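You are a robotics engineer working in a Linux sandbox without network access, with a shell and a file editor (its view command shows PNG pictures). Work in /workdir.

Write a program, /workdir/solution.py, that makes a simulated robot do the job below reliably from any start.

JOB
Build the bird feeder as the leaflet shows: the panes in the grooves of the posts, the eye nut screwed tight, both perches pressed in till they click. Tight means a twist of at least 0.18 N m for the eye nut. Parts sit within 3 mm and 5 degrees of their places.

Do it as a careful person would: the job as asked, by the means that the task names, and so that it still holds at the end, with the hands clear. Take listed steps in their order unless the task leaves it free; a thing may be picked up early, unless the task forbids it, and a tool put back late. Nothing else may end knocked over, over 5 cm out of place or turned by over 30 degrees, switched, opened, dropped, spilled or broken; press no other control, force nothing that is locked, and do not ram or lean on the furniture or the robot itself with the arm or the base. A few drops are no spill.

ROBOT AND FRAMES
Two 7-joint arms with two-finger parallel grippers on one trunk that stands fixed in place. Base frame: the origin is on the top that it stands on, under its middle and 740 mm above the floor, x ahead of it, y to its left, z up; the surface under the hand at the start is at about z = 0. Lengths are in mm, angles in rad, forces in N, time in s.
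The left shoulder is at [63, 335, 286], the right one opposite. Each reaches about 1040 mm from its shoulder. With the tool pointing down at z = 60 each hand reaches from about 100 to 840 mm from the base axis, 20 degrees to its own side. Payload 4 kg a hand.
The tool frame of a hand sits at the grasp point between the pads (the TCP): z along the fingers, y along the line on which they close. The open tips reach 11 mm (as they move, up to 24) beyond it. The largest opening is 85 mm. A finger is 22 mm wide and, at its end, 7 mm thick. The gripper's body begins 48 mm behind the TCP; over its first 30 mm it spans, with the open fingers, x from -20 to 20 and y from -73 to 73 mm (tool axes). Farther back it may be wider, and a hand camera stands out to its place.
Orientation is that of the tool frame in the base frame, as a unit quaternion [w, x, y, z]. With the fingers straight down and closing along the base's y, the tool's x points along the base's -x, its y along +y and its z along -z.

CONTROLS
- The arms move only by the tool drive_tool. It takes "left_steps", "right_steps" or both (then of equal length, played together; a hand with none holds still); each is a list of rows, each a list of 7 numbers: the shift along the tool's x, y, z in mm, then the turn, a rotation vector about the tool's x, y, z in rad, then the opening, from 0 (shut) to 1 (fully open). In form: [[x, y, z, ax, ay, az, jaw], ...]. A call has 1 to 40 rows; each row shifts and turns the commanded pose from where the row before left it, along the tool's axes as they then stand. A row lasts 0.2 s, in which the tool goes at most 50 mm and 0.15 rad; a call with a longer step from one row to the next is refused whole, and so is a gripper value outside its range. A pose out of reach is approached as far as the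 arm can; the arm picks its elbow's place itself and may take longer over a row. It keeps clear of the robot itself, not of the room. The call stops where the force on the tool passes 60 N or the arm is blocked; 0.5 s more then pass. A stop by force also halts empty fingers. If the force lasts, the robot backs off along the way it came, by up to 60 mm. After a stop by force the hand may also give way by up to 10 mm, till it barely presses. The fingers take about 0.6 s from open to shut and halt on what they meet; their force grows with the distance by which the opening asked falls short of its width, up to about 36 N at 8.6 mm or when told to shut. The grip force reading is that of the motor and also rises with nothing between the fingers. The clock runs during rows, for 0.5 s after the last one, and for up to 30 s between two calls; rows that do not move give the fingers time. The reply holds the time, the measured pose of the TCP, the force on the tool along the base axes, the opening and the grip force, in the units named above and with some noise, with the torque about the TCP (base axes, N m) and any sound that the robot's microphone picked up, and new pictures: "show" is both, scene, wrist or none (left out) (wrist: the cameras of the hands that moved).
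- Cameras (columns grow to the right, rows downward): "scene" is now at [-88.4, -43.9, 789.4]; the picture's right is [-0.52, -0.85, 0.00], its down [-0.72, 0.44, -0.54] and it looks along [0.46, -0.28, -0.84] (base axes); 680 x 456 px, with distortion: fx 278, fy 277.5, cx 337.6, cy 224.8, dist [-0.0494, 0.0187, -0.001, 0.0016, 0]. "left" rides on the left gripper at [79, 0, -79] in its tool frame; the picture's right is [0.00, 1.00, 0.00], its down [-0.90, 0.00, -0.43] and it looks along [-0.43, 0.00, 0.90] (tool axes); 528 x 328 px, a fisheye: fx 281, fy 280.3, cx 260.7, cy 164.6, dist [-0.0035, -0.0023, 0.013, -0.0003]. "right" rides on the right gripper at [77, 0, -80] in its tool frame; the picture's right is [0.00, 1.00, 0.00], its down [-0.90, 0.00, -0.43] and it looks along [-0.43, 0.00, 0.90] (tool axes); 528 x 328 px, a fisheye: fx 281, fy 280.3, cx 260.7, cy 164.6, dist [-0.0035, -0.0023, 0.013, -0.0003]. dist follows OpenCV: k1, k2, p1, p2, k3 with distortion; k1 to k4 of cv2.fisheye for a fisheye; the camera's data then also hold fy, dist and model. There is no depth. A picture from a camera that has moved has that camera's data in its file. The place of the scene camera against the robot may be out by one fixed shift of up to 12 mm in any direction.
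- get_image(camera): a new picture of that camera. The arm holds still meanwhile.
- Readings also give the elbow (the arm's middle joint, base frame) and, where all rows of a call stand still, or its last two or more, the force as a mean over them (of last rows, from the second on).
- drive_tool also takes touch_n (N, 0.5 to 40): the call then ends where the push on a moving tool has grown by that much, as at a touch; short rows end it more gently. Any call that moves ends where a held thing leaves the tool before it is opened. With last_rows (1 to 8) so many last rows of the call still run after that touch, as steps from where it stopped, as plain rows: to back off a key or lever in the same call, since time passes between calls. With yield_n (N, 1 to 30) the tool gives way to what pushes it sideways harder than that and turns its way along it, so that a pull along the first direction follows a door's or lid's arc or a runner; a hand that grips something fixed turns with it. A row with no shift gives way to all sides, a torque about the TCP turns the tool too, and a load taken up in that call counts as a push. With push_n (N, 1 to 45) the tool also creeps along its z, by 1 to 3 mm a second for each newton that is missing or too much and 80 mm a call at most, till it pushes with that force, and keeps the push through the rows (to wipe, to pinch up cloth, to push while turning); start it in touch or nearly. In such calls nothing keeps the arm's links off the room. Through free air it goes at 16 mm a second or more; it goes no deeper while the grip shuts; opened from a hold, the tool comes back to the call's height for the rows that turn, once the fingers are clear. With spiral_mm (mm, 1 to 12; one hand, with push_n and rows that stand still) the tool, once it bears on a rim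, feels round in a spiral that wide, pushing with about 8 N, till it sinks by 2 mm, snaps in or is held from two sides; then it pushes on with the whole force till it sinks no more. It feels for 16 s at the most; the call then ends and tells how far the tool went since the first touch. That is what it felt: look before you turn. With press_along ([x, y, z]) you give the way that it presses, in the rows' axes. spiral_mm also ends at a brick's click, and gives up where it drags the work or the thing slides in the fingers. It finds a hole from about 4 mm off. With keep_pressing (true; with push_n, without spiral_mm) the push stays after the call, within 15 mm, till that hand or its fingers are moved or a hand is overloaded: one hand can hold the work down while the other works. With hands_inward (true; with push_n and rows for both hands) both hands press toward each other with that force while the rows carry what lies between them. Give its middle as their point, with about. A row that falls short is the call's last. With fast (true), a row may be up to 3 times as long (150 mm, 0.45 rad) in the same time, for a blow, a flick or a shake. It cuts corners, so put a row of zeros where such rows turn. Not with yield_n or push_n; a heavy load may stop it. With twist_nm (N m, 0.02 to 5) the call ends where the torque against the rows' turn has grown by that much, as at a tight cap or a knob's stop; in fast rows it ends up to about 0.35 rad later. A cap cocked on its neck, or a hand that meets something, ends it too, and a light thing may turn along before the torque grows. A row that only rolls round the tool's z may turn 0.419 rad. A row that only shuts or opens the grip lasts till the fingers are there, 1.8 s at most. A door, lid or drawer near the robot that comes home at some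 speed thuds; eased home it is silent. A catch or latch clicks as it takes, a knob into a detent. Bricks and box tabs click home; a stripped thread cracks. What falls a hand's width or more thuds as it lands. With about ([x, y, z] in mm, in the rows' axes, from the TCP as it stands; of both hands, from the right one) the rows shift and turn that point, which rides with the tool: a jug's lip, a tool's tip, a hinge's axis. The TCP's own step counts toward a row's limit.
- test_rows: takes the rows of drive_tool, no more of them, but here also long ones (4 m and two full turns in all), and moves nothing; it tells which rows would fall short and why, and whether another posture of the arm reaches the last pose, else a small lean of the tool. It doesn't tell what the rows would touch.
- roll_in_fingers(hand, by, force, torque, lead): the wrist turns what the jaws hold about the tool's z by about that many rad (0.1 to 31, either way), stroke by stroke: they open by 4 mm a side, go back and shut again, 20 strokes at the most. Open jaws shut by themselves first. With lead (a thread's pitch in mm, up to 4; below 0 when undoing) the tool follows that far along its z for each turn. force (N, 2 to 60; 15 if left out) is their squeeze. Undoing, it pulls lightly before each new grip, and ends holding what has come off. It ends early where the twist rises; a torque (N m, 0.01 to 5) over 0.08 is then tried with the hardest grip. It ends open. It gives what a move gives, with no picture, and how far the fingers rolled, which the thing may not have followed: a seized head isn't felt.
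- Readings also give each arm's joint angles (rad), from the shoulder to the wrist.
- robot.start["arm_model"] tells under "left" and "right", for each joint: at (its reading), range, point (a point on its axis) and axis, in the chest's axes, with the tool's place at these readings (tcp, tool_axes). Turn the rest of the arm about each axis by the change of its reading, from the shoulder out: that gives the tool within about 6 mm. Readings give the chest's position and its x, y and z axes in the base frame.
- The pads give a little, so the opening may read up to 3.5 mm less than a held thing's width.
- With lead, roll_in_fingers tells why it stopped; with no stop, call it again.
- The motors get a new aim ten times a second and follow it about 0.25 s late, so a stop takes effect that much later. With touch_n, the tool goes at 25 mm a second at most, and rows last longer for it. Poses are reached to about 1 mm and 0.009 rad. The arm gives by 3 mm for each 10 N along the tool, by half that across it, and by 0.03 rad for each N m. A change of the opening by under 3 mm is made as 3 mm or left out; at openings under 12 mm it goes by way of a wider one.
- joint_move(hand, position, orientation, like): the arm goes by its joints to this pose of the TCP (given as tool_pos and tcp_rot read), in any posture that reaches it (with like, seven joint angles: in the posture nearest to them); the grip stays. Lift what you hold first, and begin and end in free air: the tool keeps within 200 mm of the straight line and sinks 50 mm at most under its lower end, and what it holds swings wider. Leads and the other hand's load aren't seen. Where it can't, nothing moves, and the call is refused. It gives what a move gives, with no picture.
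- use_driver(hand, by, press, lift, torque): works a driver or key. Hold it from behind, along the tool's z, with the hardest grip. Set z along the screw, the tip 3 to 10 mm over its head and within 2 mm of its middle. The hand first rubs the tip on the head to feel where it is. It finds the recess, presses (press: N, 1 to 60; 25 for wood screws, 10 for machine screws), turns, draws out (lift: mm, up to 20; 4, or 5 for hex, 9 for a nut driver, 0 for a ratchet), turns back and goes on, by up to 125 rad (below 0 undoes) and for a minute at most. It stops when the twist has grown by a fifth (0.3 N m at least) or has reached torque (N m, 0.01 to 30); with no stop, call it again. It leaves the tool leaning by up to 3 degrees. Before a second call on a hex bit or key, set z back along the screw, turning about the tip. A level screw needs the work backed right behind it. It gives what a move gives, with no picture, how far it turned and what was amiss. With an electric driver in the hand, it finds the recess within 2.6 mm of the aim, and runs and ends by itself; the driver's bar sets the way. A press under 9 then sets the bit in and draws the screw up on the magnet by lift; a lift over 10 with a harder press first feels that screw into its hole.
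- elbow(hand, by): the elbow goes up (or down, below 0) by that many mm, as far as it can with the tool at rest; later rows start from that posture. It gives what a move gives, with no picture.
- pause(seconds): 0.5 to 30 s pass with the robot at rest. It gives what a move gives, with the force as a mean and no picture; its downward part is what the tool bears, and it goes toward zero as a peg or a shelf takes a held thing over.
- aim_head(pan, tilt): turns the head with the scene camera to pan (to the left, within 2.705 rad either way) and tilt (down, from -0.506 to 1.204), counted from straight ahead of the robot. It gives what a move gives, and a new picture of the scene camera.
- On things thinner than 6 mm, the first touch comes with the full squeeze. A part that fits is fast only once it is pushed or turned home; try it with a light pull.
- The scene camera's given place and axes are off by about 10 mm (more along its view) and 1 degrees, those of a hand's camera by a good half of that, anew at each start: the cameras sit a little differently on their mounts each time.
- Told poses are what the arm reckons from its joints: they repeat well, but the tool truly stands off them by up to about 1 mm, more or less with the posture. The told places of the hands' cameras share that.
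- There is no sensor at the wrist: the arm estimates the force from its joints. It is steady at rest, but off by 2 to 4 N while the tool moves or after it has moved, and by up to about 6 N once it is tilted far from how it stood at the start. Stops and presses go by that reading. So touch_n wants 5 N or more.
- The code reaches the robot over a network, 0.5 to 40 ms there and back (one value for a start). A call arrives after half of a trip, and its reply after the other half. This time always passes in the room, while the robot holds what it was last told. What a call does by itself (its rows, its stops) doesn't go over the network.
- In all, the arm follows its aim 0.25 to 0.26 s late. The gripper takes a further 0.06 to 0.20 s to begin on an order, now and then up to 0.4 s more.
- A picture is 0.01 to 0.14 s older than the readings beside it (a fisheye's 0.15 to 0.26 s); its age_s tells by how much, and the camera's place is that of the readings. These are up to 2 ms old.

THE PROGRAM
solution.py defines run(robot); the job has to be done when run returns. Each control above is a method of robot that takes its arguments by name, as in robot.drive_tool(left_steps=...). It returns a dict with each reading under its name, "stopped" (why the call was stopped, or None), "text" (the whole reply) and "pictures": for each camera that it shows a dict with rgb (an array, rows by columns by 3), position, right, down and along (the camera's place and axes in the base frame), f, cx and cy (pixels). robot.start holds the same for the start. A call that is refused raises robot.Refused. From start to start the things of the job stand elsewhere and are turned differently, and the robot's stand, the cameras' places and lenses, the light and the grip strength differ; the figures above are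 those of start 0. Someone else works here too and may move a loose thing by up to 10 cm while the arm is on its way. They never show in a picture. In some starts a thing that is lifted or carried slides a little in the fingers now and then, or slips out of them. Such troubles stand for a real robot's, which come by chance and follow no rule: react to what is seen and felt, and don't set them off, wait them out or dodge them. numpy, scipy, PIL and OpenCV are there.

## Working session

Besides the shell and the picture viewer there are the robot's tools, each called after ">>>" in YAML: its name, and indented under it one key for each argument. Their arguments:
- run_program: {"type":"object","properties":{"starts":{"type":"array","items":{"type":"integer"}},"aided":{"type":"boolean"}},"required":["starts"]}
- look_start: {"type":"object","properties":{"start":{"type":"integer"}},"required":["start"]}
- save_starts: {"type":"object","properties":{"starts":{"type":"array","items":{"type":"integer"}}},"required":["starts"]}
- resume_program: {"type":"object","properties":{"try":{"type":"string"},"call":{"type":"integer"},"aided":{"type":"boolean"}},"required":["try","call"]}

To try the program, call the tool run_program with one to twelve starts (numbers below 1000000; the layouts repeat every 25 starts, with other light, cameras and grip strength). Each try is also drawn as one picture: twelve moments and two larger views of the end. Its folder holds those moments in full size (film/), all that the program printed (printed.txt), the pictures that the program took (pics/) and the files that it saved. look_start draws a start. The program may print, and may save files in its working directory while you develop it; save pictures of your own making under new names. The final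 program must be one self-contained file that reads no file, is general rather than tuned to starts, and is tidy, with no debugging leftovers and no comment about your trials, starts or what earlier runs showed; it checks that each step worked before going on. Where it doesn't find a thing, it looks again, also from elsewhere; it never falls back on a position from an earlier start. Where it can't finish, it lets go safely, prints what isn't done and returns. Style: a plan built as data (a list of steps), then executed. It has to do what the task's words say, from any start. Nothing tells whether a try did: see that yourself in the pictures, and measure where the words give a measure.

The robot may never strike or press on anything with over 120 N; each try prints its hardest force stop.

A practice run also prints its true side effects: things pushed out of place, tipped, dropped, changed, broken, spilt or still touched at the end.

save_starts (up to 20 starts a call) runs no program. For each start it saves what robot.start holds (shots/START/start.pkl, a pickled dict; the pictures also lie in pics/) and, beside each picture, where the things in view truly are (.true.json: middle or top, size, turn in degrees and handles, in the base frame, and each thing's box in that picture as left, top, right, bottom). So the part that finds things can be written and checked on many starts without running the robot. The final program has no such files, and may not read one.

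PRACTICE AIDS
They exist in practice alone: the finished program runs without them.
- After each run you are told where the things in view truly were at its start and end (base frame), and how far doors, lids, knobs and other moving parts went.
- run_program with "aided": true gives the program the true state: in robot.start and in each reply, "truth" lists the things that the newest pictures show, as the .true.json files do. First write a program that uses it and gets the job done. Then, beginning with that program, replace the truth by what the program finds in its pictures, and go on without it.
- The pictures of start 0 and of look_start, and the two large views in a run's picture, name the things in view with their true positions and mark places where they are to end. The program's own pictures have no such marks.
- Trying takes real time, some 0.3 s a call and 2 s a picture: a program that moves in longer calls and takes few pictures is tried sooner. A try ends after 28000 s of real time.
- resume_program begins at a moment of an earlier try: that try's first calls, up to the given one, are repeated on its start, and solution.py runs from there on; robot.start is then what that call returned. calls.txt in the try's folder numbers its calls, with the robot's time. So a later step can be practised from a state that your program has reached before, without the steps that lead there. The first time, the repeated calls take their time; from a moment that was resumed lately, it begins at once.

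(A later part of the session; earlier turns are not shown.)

>>> run_program:
  starts: [175,176,179,180,181,182,183,185,187,188]
  aided: true

```text
start 175: the program ran to its end; ended at 1768 s after 753 calls; force stops 0; side effects: none; picture: runs/055_start175/film.png
truly, at the start (base frame, mm): bird feeder floor middle [519.0, -181.0, 101.0], turned 84.0 degrees; seed cone middle [637.0, -11.0, 28.0], turned 89.0 degrees; grooved post middle [640.0, -581.0, 76.0], turned 95.0 degrees; feeder pane middle [423.0, -441.0, 58.0], turned 95.0 degrees; grooved post middle [633.0, -516.0, 76.0], turned 95.0 degrees; feeder pane middle [434.0, -565.0, 58.0], turned 95.0 degrees; grooved post middle [627.0, -451.0, 76.0], turned -175.0 degrees; feeder pane middle [522.0, -432.0, 58.0], turned 95.0 degrees; grooved post middle [621.0, -387.0, 76.0], turned 5.0 degrees; feeder pane middle [534.0, -555.0, 58.0], turned 95.0 degrees; feeder roof middle [474.0, 121.0, 42.0], turned 89.0 degrees; eye nut middle [502.0, -20.0, 27.0], turned 89.0 degrees; round perch middle [605.0, 124.0, 21.0], turned 89.0 degrees; round perch middle [655.0, 123.0, 21.0], turned 89.0 degrees; cream parts board middle [526.0, -494.0, 13.0], turned 95.0 degrees; leaflet middle [250.0, -220.0, 133.0], turned 90.0 degrees
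truly, at the end (base frame, mm): bird feeder floor middle [516.0, -182.0, 101.0], turned 84.0 degrees; seed cone middle [515.0, -181.0, 38.0], turned 78.0 degrees; grooved post middle [465.0, -222.0, 68.0], turned -6.0 degrees; feeder pane middle [470.0, -177.0, 80.0], turned -96.0 degrees; grooved post middle [567.0, -141.0, 68.0], turned 174.0 degrees; feeder pane middle [512.0, -227.0, 80.0], turned -6.0 degrees; grooved post middle [557.0, -232.0, 68.0], turned 84.0 degrees; feeder pane middle [520.0, -136.0, 80.0], turned 174.0 degrees; grooved post middle [475.0, -131.0, 68.0], turned -96.0 degrees; feeder pane middle [562.0, -186.0, 80.0], turned 84.0 degrees; feeder roof middle [517.0, -181.0, 161.0], turned -96.0 degrees; eye nut middle [516.0, -182.0, 220.0], turned 84.0 degrees; round perch middle [560.0, 51.0, 13.0], turned 88.0 degrees; round perch middle [428.0, -174.0, 38.0], turned 82.0 degrees; teal t-shirt middle [264.0, -745.0, 44.0], its own corners (two of the hem, then the upper outer ends) [[257.0, -748.0, 33.0], [251.0, -743.0, 7.0], [325.0, -756.0, 6.0], [181.0, -777.0, 6.0]], the middle of its top edge [262.0, -804.0, 7.0], 15% lying open; cream parts board middle [526.0, -494.0, 13.0], turned 95.0 degrees
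GAVE UP at 17 lay perch 1 in its notches

start 176: the program ran to its end; ended at 1862 s after 745 calls; force stops 0; side effects: none; picture: runs/055_start176/film.png
truly, at the start (base frame, mm): bird feeder floor middle [543.0, -229.0, 101.0], turned 95.0 degrees; seed cone middle [637.0, -48.0, 28.0], turned 87.0 degrees; grooved post middle [635.0, -613.0, 76.0], turned 90.0 degrees; feeder pane middle [432.0, -453.0, 58.0], turned 90.0 degrees; grooved post middle [635.0, -548.0, 76.0], turned 90.0 degrees; feeder pane middle [432.0, -577.0, 58.0], turned 90.0 degrees; grooved post middle [635.0, -483.0, 76.0], turned 180.0 degrees; feeder pane middle [532.0, -453.0, 58.0], turned 90.0 degrees; grooved post middle [635.0, -418.0, 76.0], turned 0.0 degrees; feeder pane middle [532.0, -577.0, 58.0], turned 90.0 degrees; feeder roof middle [480.0, 90.0, 42.0], turned 87.0 degrees; eye nut middle [502.0, -51.0, 27.0], turned 87.0 degrees; round perch middle [610.0, 88.0, 21.0], turned 87.0 degrees; round perch middle [660.0, 85.0, 21.0], turned 87.0 degrees; cream parts board middle [530.0, -515.0, 13.0], turned 90.0 degrees; cream parts board middle [537.0, 47.0, 11.0], turned 87.0 degrees
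truly, at the end (base frame, mm): bird feeder floor middle [429.0, -68.0, 128.0], turned 9.0 degrees; seed cone middle [448.0, -61.0, 69.0], turned 11.0 degrees; grooved post middle [386.0, -26.0, 85.0], turned -79.0 degrees; feeder pane middle [580.0, -812.0, 2.0], turned 92.0 degrees; grooved post middle [488.0, -105.0, 109.0], turned 102.0 degrees; feeder pane middle [475.0, -59.0, 123.0], turned 100.0 degrees; grooved post middle [402.0, -117.0, 78.0], turned 9.0 degrees; feeder pane middle [389.0, -74.0, 93.0], turned 101.0 degrees; grooved post middle [471.0, -12.0, 115.0], turned -171.0 degrees; feeder pane middle [423.0, -21.0, 113.0], turned -171.0 degrees; feeder roof middle [479.0, 91.0, 42.0], turned 87.0 degrees; round perch middle [610.0, 88.0, 21.0], turned 87.0 degrees; round perch middle [660.0, 86.0, 21.0], turned 87.0 degrees; teal t-shirt middle [264.0, -746.0, 44.0], its own corners (two of the hem, then the upper outer ends) [[257.0, -748.0, 33.0], [251.0, -743.0, 7.0], [325.0, -756.0, 6.0], [181.0, -777.0, 6.0]], the middle of its top edge [262.0, -804.0, 7.0], 15% lying open; cream parts board middle [530.0, -516.0, 13.0], turned 90.0 degrees; splint basket middle [270.0, -752.0, 28.0], turned 90.0 degrees
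GAVE UP at 13 slide pane 4 into its grooves
GAVE UP at 14 set the roof on

start 179: the program ran to its end; ended at 977 s after 463 calls; force stops 0; side effects: none; picture: runs/055_start179/film.png
truly, at the start (base frame, mm): bird feeder floor middle [505.0, -218.0, 101.0], turned 105.0 degrees; seed cone middle [634.0, -11.0, 28.0], turned 86.0 degrees; grooved post middle [626.0, -597.0, 76.0], turned 89.0 degrees; feeder pane middle [426.0, -434.0, 58.0], turned 89.0 degrees; grooved post middle [627.0, -532.0, 76.0], turned 89.0 degrees; feeder pane middle [424.0, -558.0, 58.0], turned 89.0 degrees; grooved post middle [628.0, -467.0, 76.0], turned 179.0 degrees; feeder pane middle [526.0, -436.0, 58.0], turned 89.0 degrees; grooved post middle [630.0, -402.0, 76.0], turned -1.0 degrees; feeder pane middle [524.0, -560.0, 58.0], turned 89.0 degrees; feeder roof middle [478.0, 129.0, 42.0], turned 86.0 degrees; eye nut middle [499.0, -13.0, 27.0], turned 86.0 degrees; round perch middle [609.0, 126.0, 21.0], turned 86.0 degrees; round perch middle [658.0, 123.0, 21.0], turned 86.0 degrees; cream parts board middle [523.0, -498.0, 13.0], turned 89.0 degrees; leaflet middle [245.0, -246.0, 133.0], turned 91.0 degrees
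truly, at the end (base frame, mm): bird feeder floor middle [506.0, -216.0, 101.0], turned 105.0 degrees; seed cone middle [506.0, -216.0, 38.0], turned 65.0 degrees; grooved post middle [539.0, -160.0, 68.0], turned -165.0 degrees; grooved post middle [562.0, -249.0, 68.0], turned 104.0 degrees; feeder pane middle [461.0, -228.0, 80.0], turned 105.0 degrees; grooved post middle [473.0, -273.0, 68.0], turned 15.0 degrees; feeder pane middle [517.0, -260.0, 80.0], turned -165.0 degrees; grooved post middle [449.0, -183.0, 68.0], turned -76.0 degrees; feeder pane middle [550.0, -205.0, 80.0], turned 105.0 degrees; feeder roof middle [506.0, -216.0, 161.0], turned 105.0 degrees; eye nut middle [506.0, -216.0, 220.0], turned -90.0 degrees; round perch middle [401.0, -244.0, 27.0], turned 105.0 degrees; round perch middle [610.0, -189.0, 27.0], turned 105.0 degrees; teal t-shirt middle [264.0, -746.0, 44.0], its own corners (two of the hem, then the upper outer ends) [[257.0, -748.0, 33.0], [251.0, -743.0, 7.0], [325.0, -756.0, 6.0], [181.0, -777.0, 6.0]], the middle of its top edge [262.0, -804.0, 7.0], 15% lying open; cream parts board middle [523.0, -498.0, 13.0], turned 89.0 degrees; splint basket middle [270.0, -752.0, 28.0], turned 90.0 degrees
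END after call 461 cpu 96

start 180: the program ran to its end; ended at 1443 s after 652 calls; force stops 0; side effects: none; picture: runs/055_start180/film.png
truly, at the start (base frame, mm): bird feeder floor middle [533.0, -203.0, 101.0], turned 92.0 degrees; seed cone middle [638.0, -42.0, 28.0], turned 88.0 degrees; grooved post middle [620.0, -599.0, 76.0], turned 89.0 degrees; feeder pane middle [420.0, -435.0, 58.0], turned 89.0 degrees; grooved post middle [621.0, -534.0, 76.0], turned 89.0 degrees; feeder pane middle [418.0, -559.0, 58.0], turned 89.0 degrees; grooved post middle [622.0, -469.0, 76.0], turned 179.0 degrees; feeder pane middle [520.0, -437.0, 58.0], turned 89.0 degrees; grooved post middle [623.0, -404.0, 76.0], turned -1.0 degrees; feeder pane middle [518.0, -561.0, 58.0], turned 89.0 degrees; feeder roof middle [477.0, 93.0, 42.0], turned 88.0 degrees; eye nut middle [503.0, -48.0, 27.0], turned 88.0 degrees; round perch middle [608.0, 94.0, 21.0], turned 88.0 degrees; round perch middle [658.0, 93.0, 21.0], turned 88.0 degrees; cream parts board middle [517.0, -499.0, 13.0], turned 89.0 degrees; leaflet middle [245.0, -226.0, 133.0], turned 91.0 degrees
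truly, at the end (base frame, mm): bird feeder floor middle [533.0, -204.0, 101.0], turned 92.0 degrees; seed cone middle [533.0, -204.0, 38.0], turned -18.0 degrees; grooved post middle [581.0, -248.0, 68.0], turned 92.0 degrees; feeder pane middle [486.0, -205.0, 80.0], turned -88.0 degrees; grooved post middle [485.0, -160.0, 68.0], turned -88.0 degrees; feeder pane middle [578.0, -203.0, 80.0], turned -88.0 degrees; grooved post middle [577.0, -156.0, 68.0], turned -178.0 degrees; grooved post middle [488.0, -252.0, 68.0], turned 3.0 degrees; feeder pane middle [534.0, -250.0, 80.0], turned -177.0 degrees; feeder roof middle [533.0, -204.0, 161.0], turned 92.0 degrees; eye nut middle [533.0, -204.0, 220.0], turned -89.0 degrees; round perch middle [425.0, -208.0, 27.0], turned 92.0 degrees; round perch middle [641.0, -200.0, 27.0], turned 92.0 degrees; teal t-shirt middle [264.0, -746.0, 44.0], its own corners (two of the hem, then the upper outer ends) [[257.0, -748.0, 33.0], [251.0, -743.0, 7.0], [325.0, -756.0, 6.0], [181.0, -777.0, 6.0]], the middle of its top edge [262.0, -804.0, 7.0], 15% lying open; cream parts board middle [516.0, -499.0, 13.0], turned 89.0 degrees; splint basket middle [270.0, -752.0, 28.0], turned 90.0 degrees
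END after call 651 cpu 171

start 181: the program ran to its end; ended at 2399 s after 897 calls; force stops 0; side effects: none; picture: runs/055_start181/film.png
truly, at the start (base frame, mm): bird feeder floor middle [517.0, -220.0, 101.0], turned 97.0 degrees; seed cone middle [637.0, -17.0, 28.0], turned 88.0 degrees; grooved post middle [619.0, -568.0, 76.0], turned 88.0 degrees; feeder pane middle [423.0, -401.0, 58.0], turned 88.0 degrees; grooved post middle [621.0, -503.0, 76.0], turned 88.0 degrees; feeder pane middle [418.0, -525.0, 58.0], turned 88.0 degrees; grooved post middle [624.0, -439.0, 76.0], turned 178.0 degrees; feeder pane middle [522.0, -405.0, 58.0], turned 88.0 degrees; grooved post middle [627.0, -374.0, 76.0], turned -2.0 degrees; feeder pane middle [518.0, -529.0, 58.0], turned 88.0 degrees; feeder roof middle [477.0, 119.0, 42.0], turned 88.0 degrees; eye nut middle [502.0, -22.0, 27.0], turned 88.0 degrees; round perch middle [607.0, 120.0, 21.0], turned 88.0 degrees; round perch middle [657.0, 118.0, 21.0], turned 88.0 degrees; cream parts board middle [518.0, -467.0, 13.0], turned 88.0 degrees; cream parts board middle [535.0, 77.0, 11.0], turned 88.0 degrees
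truly, at the end (base frame, mm): bird feeder floor middle [518.0, -155.0, 101.0], turned 90.0 degrees; seed cone middle [518.0, -155.0, 38.0], turned 58.0 degrees; grooved post middle [472.0, -202.0, 68.0], turned 1.0 degrees; feeder pane middle [517.0, -109.0, 80.0], turned -179.0 degrees; grooved post middle [564.0, -201.0, 68.0], turned 90.0 degrees; feeder pane middle [518.0, -201.0, 80.0], turned -180.0 degrees; grooved post middle [563.0, -109.0, 68.0], turned -180.0 degrees; feeder pane middle [632.0, -300.0, 2.0], turned 87.0 degrees; grooved post middle [471.0, -110.0, 68.0], turned -89.0 degrees; feeder pane middle [564.0, -155.0, 80.0], turned -90.0 degrees; feeder roof middle [517.0, -155.0, 161.0], turned 91.0 degrees; eye nut middle [518.0, -155.0, 220.0], turned -89.0 degrees; round perch middle [410.0, -156.0, 27.0], turned 90.0 degrees; round perch middle [626.0, -155.0, 27.0], turned 90.0 degrees; teal t-shirt middle [264.0, -745.0, 44.0], its own corners (two of the hem, then the upper outer ends) [[257.0, -748.0, 33.0], [251.0, -743.0, 7.0], [325.0, -756.0, 6.0], [181.0, -777.0, 6.0]], the middle of its top edge [262.0, -804.0, 7.0], 15% lying open; cream parts board middle [519.0, -470.0, 13.0], turned 87.0 degrees
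GAVE UP at 13 slide pane 4 into its grooves
END after call 896 cpu 664

start 182: the program ran to its end; ended at 885 s after 418 calls; force stops 0; side effects: none; picture: runs/055_start182/film.png
truly, at the start (base frame, mm): bird feeder floor middle [549.0, -228.0, 101.0], turned 95.0 degrees; seed cone middle [636.0, -3.0, 28.0], turned 87.0 degrees; grooved post middle [635.0, -613.0, 76.0], turned 90.0 degrees; feeder pane middle [432.0, -453.0, 58.0], turned 90.0 degrees; grooved post middle [635.0, -548.0, 76.0], turned 90.0 degrees; feeder pane middle [432.0, -577.0, 58.0], turned 90.0 degrees; grooved post middle [635.0, -483.0, 76.0], turned 180.0 degrees; feeder pane middle [532.0, -453.0, 58.0], turned 90.0 degrees; grooved post middle [635.0, -418.0, 76.0], turned 0.0 degrees; feeder pane middle [532.0, -577.0, 58.0], turned 90.0 degrees; feeder roof middle [478.0, 135.0, 42.0], turned 87.0 degrees; eye nut middle [501.0, -7.0, 27.0], turned 87.0 degrees; round perch middle [609.0, 133.0, 21.0], turned 87.0 degrees; round perch middle [659.0, 131.0, 21.0], turned 87.0 degrees; leaflet middle [248.0, -219.0, 133.0], turned 91.0 degrees; cream parts board middle [530.0, -515.0, 13.0], turned 90.0 degrees
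truly, at the end (base frame, mm): bird feeder floor middle [548.0, -230.0, 101.0], turned 96.0 degrees; seed cone middle [548.0, -230.0, 38.0], turned 118.0 degrees; grooved post middle [507.0, -280.0, 68.0], turned 6.0 degrees; feeder pane middle [502.0, -235.0, 80.0], turned -84.0 degrees; grooved post middle [598.0, -271.0, 68.0], turned 96.0 degrees; feeder pane middle [594.0, -226.0, 80.0], turned -85.0 degrees; grooved post middle [590.0, -179.0, 68.0], turned -175.0 degrees; grooved post middle [498.0, -188.0, 68.0], turned -85.0 degrees; feeder pane middle [552.0, -275.0, 80.0], turned -175.0 degrees; feeder roof middle [549.0, -229.0, 161.0], turned 96.0 degrees; eye nut middle [548.0, -230.0, 220.0], turned 90.0 degrees; round perch middle [441.0, -240.0, 27.0], turned 96.0 degrees; round perch middle [656.0, -219.0, 27.0], turned 96.0 degrees; teal t-shirt middle [264.0, -746.0, 44.0], its own corners (two of the hem, then the upper outer ends) [[257.0, -748.0, 33.0], [251.0, -743.0, 7.0], [325.0, -756.0, 6.0], [181.0, -777.0, 6.0]], the middle of its top edge [262.0, -804.0, 7.0], 15% lying open; cream parts board middle [530.0, -515.0, 13.0], turned 90.0 degrees; splint basket middle [270.0, -752.0, 28.0], turned 90.0 degrees
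END after call 417 cpu 81

start 183: the program ran to its end; ended at 941 s after 444 calls; force stops 0; side effects: none; picture: runs/055_start183/film.png
truly, at the start (base frame, mm): bird feeder floor middle [511.0, -252.0, 101.0], turned 86.0 degrees; seed cone middle [632.0, -42.0, 28.0], turned 84.0 degrees; grooved post middle [618.0, -589.0, 76.0], turned 90.0 degrees; feeder pane middle [416.0, -429.0, 58.0], turned 90.0 degrees; grooved post middle [618.0, -524.0, 76.0], turned 90.0 degrees; feeder pane middle [416.0, -553.0, 58.0], turned 90.0 degrees; grooved post middle [618.0, -459.0, 76.0], turned 180.0 degrees; feeder pane middle [516.0, -429.0, 58.0], turned 90.0 degrees; grooved post middle [618.0, -394.0, 76.0], turned 0.0 degrees; feeder pane middle [516.0, -553.0, 58.0], turned 90.0 degrees; feeder roof middle [482.0, 104.0, 42.0], turned 84.0 degrees; eye nut middle [497.0, -38.0, 27.0], turned 84.0 degrees; round perch middle [612.0, 96.0, 21.0], turned 84.0 degrees; round perch middle [662.0, 90.0, 21.0], turned 84.0 degrees; leaflet middle [245.0, -221.0, 133.0], turned 89.0 degrees; cream parts board middle [537.0, 58.0, 11.0], turned 84.0 degrees
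truly, at the end (base frame, mm): bird feeder floor middle [510.0, -252.0, 101.0], turned 85.0 degrees; seed cone middle [510.0, -251.0, 38.0], turned 90.0 degrees; grooved post middle [552.0, -301.0, 68.0], turned 86.0 degrees; feeder pane middle [464.0, -248.0, 80.0], turned -94.0 degrees; grooved post middle [460.0, -294.0, 68.0], turned -4.0 degrees; feeder pane middle [506.0, -298.0, 80.0], turned -5.0 degrees; grooved post middle [559.0, -210.0, 68.0], turned 175.0 degrees; grooved post middle [467.0, -203.0, 68.0], turned -94.0 degrees; feeder pane middle [555.0, -255.0, 80.0], turned -95.0 degrees; feeder roof middle [510.0, -252.0, 161.0], turned 85.0 degrees; eye nut middle [510.0, -252.0, 220.0], turned 86.0 degrees; round perch middle [402.0, -243.0, 27.0], turned 85.0 degrees; round perch middle [617.0, -261.0, 27.0], turned 85.0 degrees; teal t-shirt middle [264.0, -746.0, 44.0], its own corners (two of the hem, then the upper outer ends) [[257.0, -748.0, 33.0], [251.0, -743.0, 7.0], [325.0, -756.0, 6.0], [181.0, -777.0, 6.0]], the middle of its top edge [262.0, -804.0, 7.0], 15% lying open; cream parts board middle [513.0, -491.0, 13.0], turned 90.0 degrees; splint basket middle [270.0, -752.0, 28.0], turned 90.0 degrees
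END after call 443 cpu 89

start 185: the program ran to its end; ended at 1220 s after 580 calls; force stops 0; side effects: none; picture: runs/055_start185/film.png
truly, at the start (base frame, mm): bird feeder floor middle [538.0, -210.0, 101.0], turned 104.0 degrees; seed cone middle [635.0, -25.0, 28.0], turned 89.0 degrees; grooved post middle [627.0, -590.0, 76.0], turned 92.0 degrees; feeder pane middle [418.0, -439.0, 58.0], turned 92.0 degrees; grooved post middle [624.0, -525.0, 76.0], turned 92.0 degrees; feeder pane middle [423.0, -563.0, 58.0], turned 92.0 degrees; grooved post middle [622.0, -460.0, 76.0], turned -178.0 degrees; feeder pane middle [518.0, -435.0, 58.0], turned 92.0 degrees; grooved post middle [619.0, -395.0, 76.0], turned 2.0 degrees; feeder pane middle [523.0, -559.0, 58.0], turned 92.0 degrees; feeder roof middle [472.0, 107.0, 42.0], turned 89.0 degrees; eye nut middle [500.0, -33.0, 27.0], turned 89.0 degrees; round perch middle [603.0, 110.0, 21.0], turned 89.0 degrees; round perch middle [653.0, 110.0, 21.0], turned 89.0 degrees; leaflet middle [250.0, -220.0, 133.0], turned 90.0 degrees; cream parts board middle [532.0, 66.0, 11.0], turned 89.0 degrees
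truly, at the end (base frame, mm): bird feeder floor middle [536.0, -209.0, 101.0], turned 104.0 degrees; seed cone middle [536.0, -208.0, 38.0], turned 73.0 degrees; grooved post middle [503.0, -265.0, 68.0], turned 14.0 degrees; feeder pane middle [580.0, -197.0, 80.0], turned 104.0 degrees; grooved post middle [592.0, -242.0, 68.0], turned 105.0 degrees; feeder pane middle [524.0, -164.0, 80.0], turned -165.0 degrees; grooved post middle [570.0, -153.0, 68.0], turned -166.0 degrees; feeder pane middle [492.0, -221.0, 80.0], turned -76.0 degrees; grooved post middle [480.0, -175.0, 68.0], turned -76.0 degrees; feeder pane middle [547.0, -254.0, 80.0], turned -165.0 degrees; feeder roof middle [536.0, -209.0, 161.0], turned 104.0 degrees; eye nut middle [536.0, -209.0, 220.0], turned -89.0 degrees; round perch middle [432.0, -235.0, 27.0], turned 104.0 degrees; round perch middle [641.0, -183.0, 27.0], turned 104.0 degrees; teal t-shirt middle [264.0, -745.0, 44.0], its own corners (two of the hem, then the upper outer ends) [[257.0, -748.0, 33.0], [251.0, -743.0, 7.0], [325.0, -756.0, 6.0], [181.0, -777.0, 6.0]], the middle of its top edge [262.0, -804.0, 7.0], 15% lying open; cream parts board middle [517.0, -497.0, 13.0], turned 92.0 degrees
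END after call 579 cpu 115

start 187: the program ran to its end; ended at 1300 s after 566 calls; force stops 0; side effects: none; picture: runs/055_start187/film.png
truly, at the start (base frame, mm): bird feeder floor middle [539.0, -229.0, 101.0], turned 103.0 degrees; seed cone middle [639.0, -7.0, 28.0], turned 91.0 degrees; grooved post middle [635.0, -613.0, 76.0], turned 90.0 degrees; feeder pane middle [432.0, -453.0, 58.0], turned 90.0 degrees; grooved post middle [635.0, -548.0, 76.0], turned 90.0 degrees; feeder pane middle [432.0, -577.0, 58.0], turned 90.0 degrees; grooved post middle [635.0, -482.0, 76.0], turned 180.0 degrees; feeder pane middle [532.0, -453.0, 58.0], turned 90.0 degrees; grooved post middle [635.0, -418.0, 76.0], turned 0.0 degrees; feeder pane middle [532.0, -577.0, 58.0], turned 90.0 degrees; feeder roof middle [473.0, 120.0, 42.0], turned 91.0 degrees; eye nut middle [505.0, -19.0, 27.0], turned 91.0 degrees; round perch middle [603.0, 127.0, 21.0], turned 91.0 degrees; round perch middle [653.0, 128.0, 21.0], turned 91.0 degrees; cream parts board middle [533.0, 81.0, 11.0], turned 91.0 degrees; cream parts board middle [530.0, -515.0, 13.0], turned 90.0 degrees
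truly, at the end (base frame, mm): bird feeder floor middle [541.0, -229.0, 101.0], turned 103.0 degrees; seed cone middle [541.0, -230.0, 38.0], turned 141.0 degrees; grooved post middle [506.0, -284.0, 68.0], turned 13.0 degrees; feeder pane middle [585.0, -219.0, 80.0], turned 103.0 degrees; grooved post middle [596.0, -264.0, 68.0], turned 105.0 degrees; feeder pane middle [496.0, -240.0, 80.0], turned -77.0 degrees; grooved post middle [575.0, -174.0, 68.0], turned -168.0 degrees; grooved post middle [486.0, -195.0, 68.0], turned -77.0 degrees; feeder pane middle [551.0, -274.0, 80.0], turned -167.0 degrees; feeder roof middle [541.0, -229.0, 161.0], turned 103.0 degrees; eye nut middle [541.0, -229.0, 220.0], turned -90.0 degrees; round perch middle [435.0, -253.0, 27.0], turned 103.0 degrees; round perch middle [646.0, -205.0, 27.0], turned 103.0 degrees; teal t-shirt middle [264.0, -745.0, 44.0], its own corners (two of the hem, then the upper outer ends) [[257.0, -748.0, 33.0], [251.0, -743.0, 7.0], [325.0, -756.0, 6.0], [181.0, -777.0, 6.0]], the middle of its top edge [262.0, -804.0, 7.0], 15% lying open; cream parts board middle [530.0, -515.0, 13.0], turned 90.0 degrees; splint basket middle [270.0, -752.0, 28.0], turned 90.0 degrees
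END after call 565 cpu 224

start 188: the program ran to its end; ended at 2045 s after 887 calls; force stops 0; side effects: none; picture: runs/055_start188/film.png
truly, at the start (base frame, mm): bird feeder floor middle [526.0, -216.0, 101.0], turned 75.0 degrees; seed cone middle [640.0, -28.0, 28.0], turned 91.0 degrees; grooved post middle [635.0, -613.0, 76.0], turned 90.0 degrees; feeder pane middle [432.0, -453.0, 58.0], turned 90.0 degrees; grooved post middle [635.0, -548.0, 76.0], turned 90.0 degrees; feeder pane middle [432.0, -577.0, 58.0], turned 90.0 degrees; grooved post middle [635.0, -483.0, 76.0], turned 180.0 degrees; feeder pane middle [532.0, -453.0, 58.0], turned 90.0 degrees; grooved post middle [635.0, -418.0, 76.0], turned 0.0 degrees; feeder pane middle [532.0, -577.0, 58.0], turned 90.0 degrees; feeder roof middle [472.0, 98.0, 42.0], turned 91.0 degrees; eye nut middle [505.0, -41.0, 27.0], turned 91.0 degrees; round perch middle [602.0, 106.0, 21.0], turned 91.0 degrees; round perch middle [652.0, 107.0, 21.0], turned 91.0 degrees; cream parts board middle [530.0, -515.0, 13.0], turned 90.0 degrees; teal t-shirt middle [264.0, -746.0, 44.0], its own corners (two of the hem, then the upper outer ends) [[257.0, -748.0, 33.0], [251.0, -743.0, 7.0], [325.0, -756.0, 6.0], [181.0, -777.0, 6.0]], the middle of its top edge [262.0, -804.0, 7.0], 15% lying open
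truly, at the end (base frame, mm): bird feeder floor middle [517.0, -261.0, 101.0], turned 74.0 degrees; seed cone middle [516.0, -261.0, 38.0], turned 80.0 degrees; grooved post middle [460.0, -293.0, 68.0], turned -16.0 degrees; feeder pane middle [472.0, -248.0, 80.0], turned -106.0 degrees; feeder pane middle [504.0, -305.0, 80.0], turned 164.0 degrees; grooved post middle [485.0, -204.0, 68.0], turned -106.0 degrees; grooved post middle [549.0, -318.0, 68.0], turned 74.0 degrees; feeder roof middle [516.0, -262.0, 161.0], turned 74.0 degrees; eye nut middle [517.0, -261.0, 220.0], turned 74.0 degrees; round perch middle [413.0, -232.0, 27.0], turned 74.0 degrees; round perch middle [621.0, -290.0, 27.0], turned -106.0 degrees; teal t-shirt middle [264.0, -746.0, 44.0], its own corners (two of the hem, then the upper outer ends) [[257.0, -748.0, 33.0], [251.0, -743.0, 7.0], [325.0, -756.0, 6.0], [181.0, -777.0, 6.0]], the middle of its top edge [262.0, -804.0, 7.0], 15% lying open; cream parts board middle [530.0, -515.0, 13.0], turned 90.0 degrees; splint basket middle [270.0, -752.0, 28.0], turned 90.0 degrees; scrap tray middle [280.0, 315.0, 23.0], turned 90.0 degrees; leaflet middle [251.0, -259.0, 133.0], turned 86.0 degrees
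END after call 886 cpu 370
```

```bash
cd /workdir; ls runs | tail -15; for s in 176 181 175; do d=$(ls -d runs/055*_$s 2>/dev/null || ls -d runs/*055*$s*); echo == $d; grep '^!!\|INJECT \|^STEP' $d/log.txt | grep -v INJECTED | awk '/^STEP/{s=$2;next}{print s": "$0}' | uniq -c | cut -c1-200; done
```

```text
050_start168
051_start162
052_start178
053_start178
054_start178
055_start175
055_start176
055_start179
055_start180
055_start181
055_start182
055_start183
055_start185
055_start187
055_start188
== runs/055_start176
      1 5: INJECT seed cone 10 28 [ 623.68 -147.76  145.44] [  0.4   0.2 -50. ]
      1 7: INJECT post 16 25 [ 645.37 -260.13   93.4 ] [  -0.1   -0.2 -177.2]
      1 10: INJECT pane 5 29 [ 522.68 -409.25   77.5 ] [ -0.    0.3 129.6]
      1 10: INJECT pane 19 24 [ 525.11 -306.71  137.61] [   0.1    0.  -118.4]
      6 13: !! slide pane 4 into its grooves: no grip fits the pane
      2 13: !! slide pane 4 into its grooves: the pane is not where it was seen
      1 13: !! slide pane 4 into its grooves: the fingers missed the pane
      1 13: !! slide pane 4 into its grooves: the pane is not where it was seen
      1 13: !! slide pane 4 into its grooves: no grip fits the pane
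      1 13: !! slide pane 4 into its grooves: the right hand did not get where it was sent
      1 13: !! GAVE UP at 13 slide pane 4 into its grooves
      1 14: !! set the roof on: no grip fits the roof
      1 14: !! set the roof on: the part slipped out of the fingers
     10 14: !! set the roof on: no grip fits the roof
      1 14: !! GAVE UP at 14 set the roof on
== runs/055_start181
      1 8: INJECT post 14 21 [ 577.28 -301.86   67.02] [ 0.2 -0.1 95.3]
      2 8: !! set post 3 in its socket: the part slipped out of the fingers
      1 10: INJECT pane 18 41 [ 507.74 -247.    237.76] [  0.2   0.1 153.8]
      1 12: INJECT pane 18 27 [ 460.19 -289.83  155.2 ] [ 0.   0.3 94.9]
     12 13: !! slide pane 4 into its grooves: no grip fits the pane
      1 13: !! GAVE UP at 13 slide pane 4 into its grooves
      1 15: INJECT eye nut 2 25 [496.51  55.88  57.14] [   0.2   -0.2 -147.3]
      1 20: !! END after call 896 cpu 664
== runs/055_start175
      1 7: INJECT post 4 26 [ 616.67 -394.38   46.38] [   0.4   -0.2 -177.4]
      1 7: INJECT post 2 42 [ 634.   -515.32   69.95] [-0.2 -0.2 96. ]
      1 8: INJECT post 25 36 [ 484.67 -259.45  123.04] [0.  0.3 5.2]
      1 13: INJECT pane 5 28 [ 445.11 -499.7    59.98] [  0.    0.2 110.2]
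      1 13: !! slide pane 4 into its grooves: the part slipped out of the fingers
      1 14: INJECT roof 19 36 [502.95 -83.46 218.92] [ -0.1  -0.2 176. ]
      1 15: !! start the eye nut on the rod: the eye nut does not seem to sit as it should
      1 17: INJECT perch 7 47 [557.66  52.73 107.77] [-7.4  0.  87.8]
      1 17: INJECT perch 34 49 [ 408.77 -168.7   251.57] [-29.9   0.   84.1]
      2 17: !! lay perch 1 in its notches: no clear way for the left hand
      1 17: !! lay perch 1 in its notches: the perch is not where it was seen
      1 17: !! lay perch 1 in its notches: no clear way for the left hand
      1 17: !! lay perch 1 in its notches: the perch is not where it was seen
      1 17: !! lay perch 1 in its notches: no clear way for the left hand
      4 17: !! lay perch 1 in its notches: the perch is not where it was seen
      1 17: !! GAVE UP at 17 lay perch 1 in its notches
```

```bash
cd /workdir; wc src/*; cat sq.sh st.sh
```

```text
   232   1137   9066 src/10_geometry.py
   192   1277   9730 src/20_parts.py
   141   1228   8172 src/25_kinds.py
   283   1852  14583 src/30_vision.py
   160   1233   9431 src/35_search.py
   183   1047   8816 src/40_arm.py
   231   1411  11095 src/50_bench.py
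   304   1995  15338 src/55_looking.py
   507   3360  26393 src/60_handling.py
   176    878   7916 src/70_steps.py
    47    231   1828 src/80_plan.py
  2456  15649 122368 total
# sq.sh DIR STEP NAME [width]: step log, only 'seen' lines of NAME
sh st.sh $1 $2 ${4:-150} | grep -v "settle\|^ side\|INJECTED\|ODD\|^ leans" | awk -v n="seen $3" '!/^ seen/ || index($0,n)'
# st.sh dir step [width]: log of a step, compact
sed -n "/^STEP $2 /,/^STEP $(($2+1)) /p" runs/$1/log.txt | grep -v "grip 0.0\|-inf" | sed 's/  */ /g; s/\[ /[/g; s/ \]/]/g; s/; the commanded pose is now the measured one//; s/stopped in //' | cut -c1-${3:-150}
```

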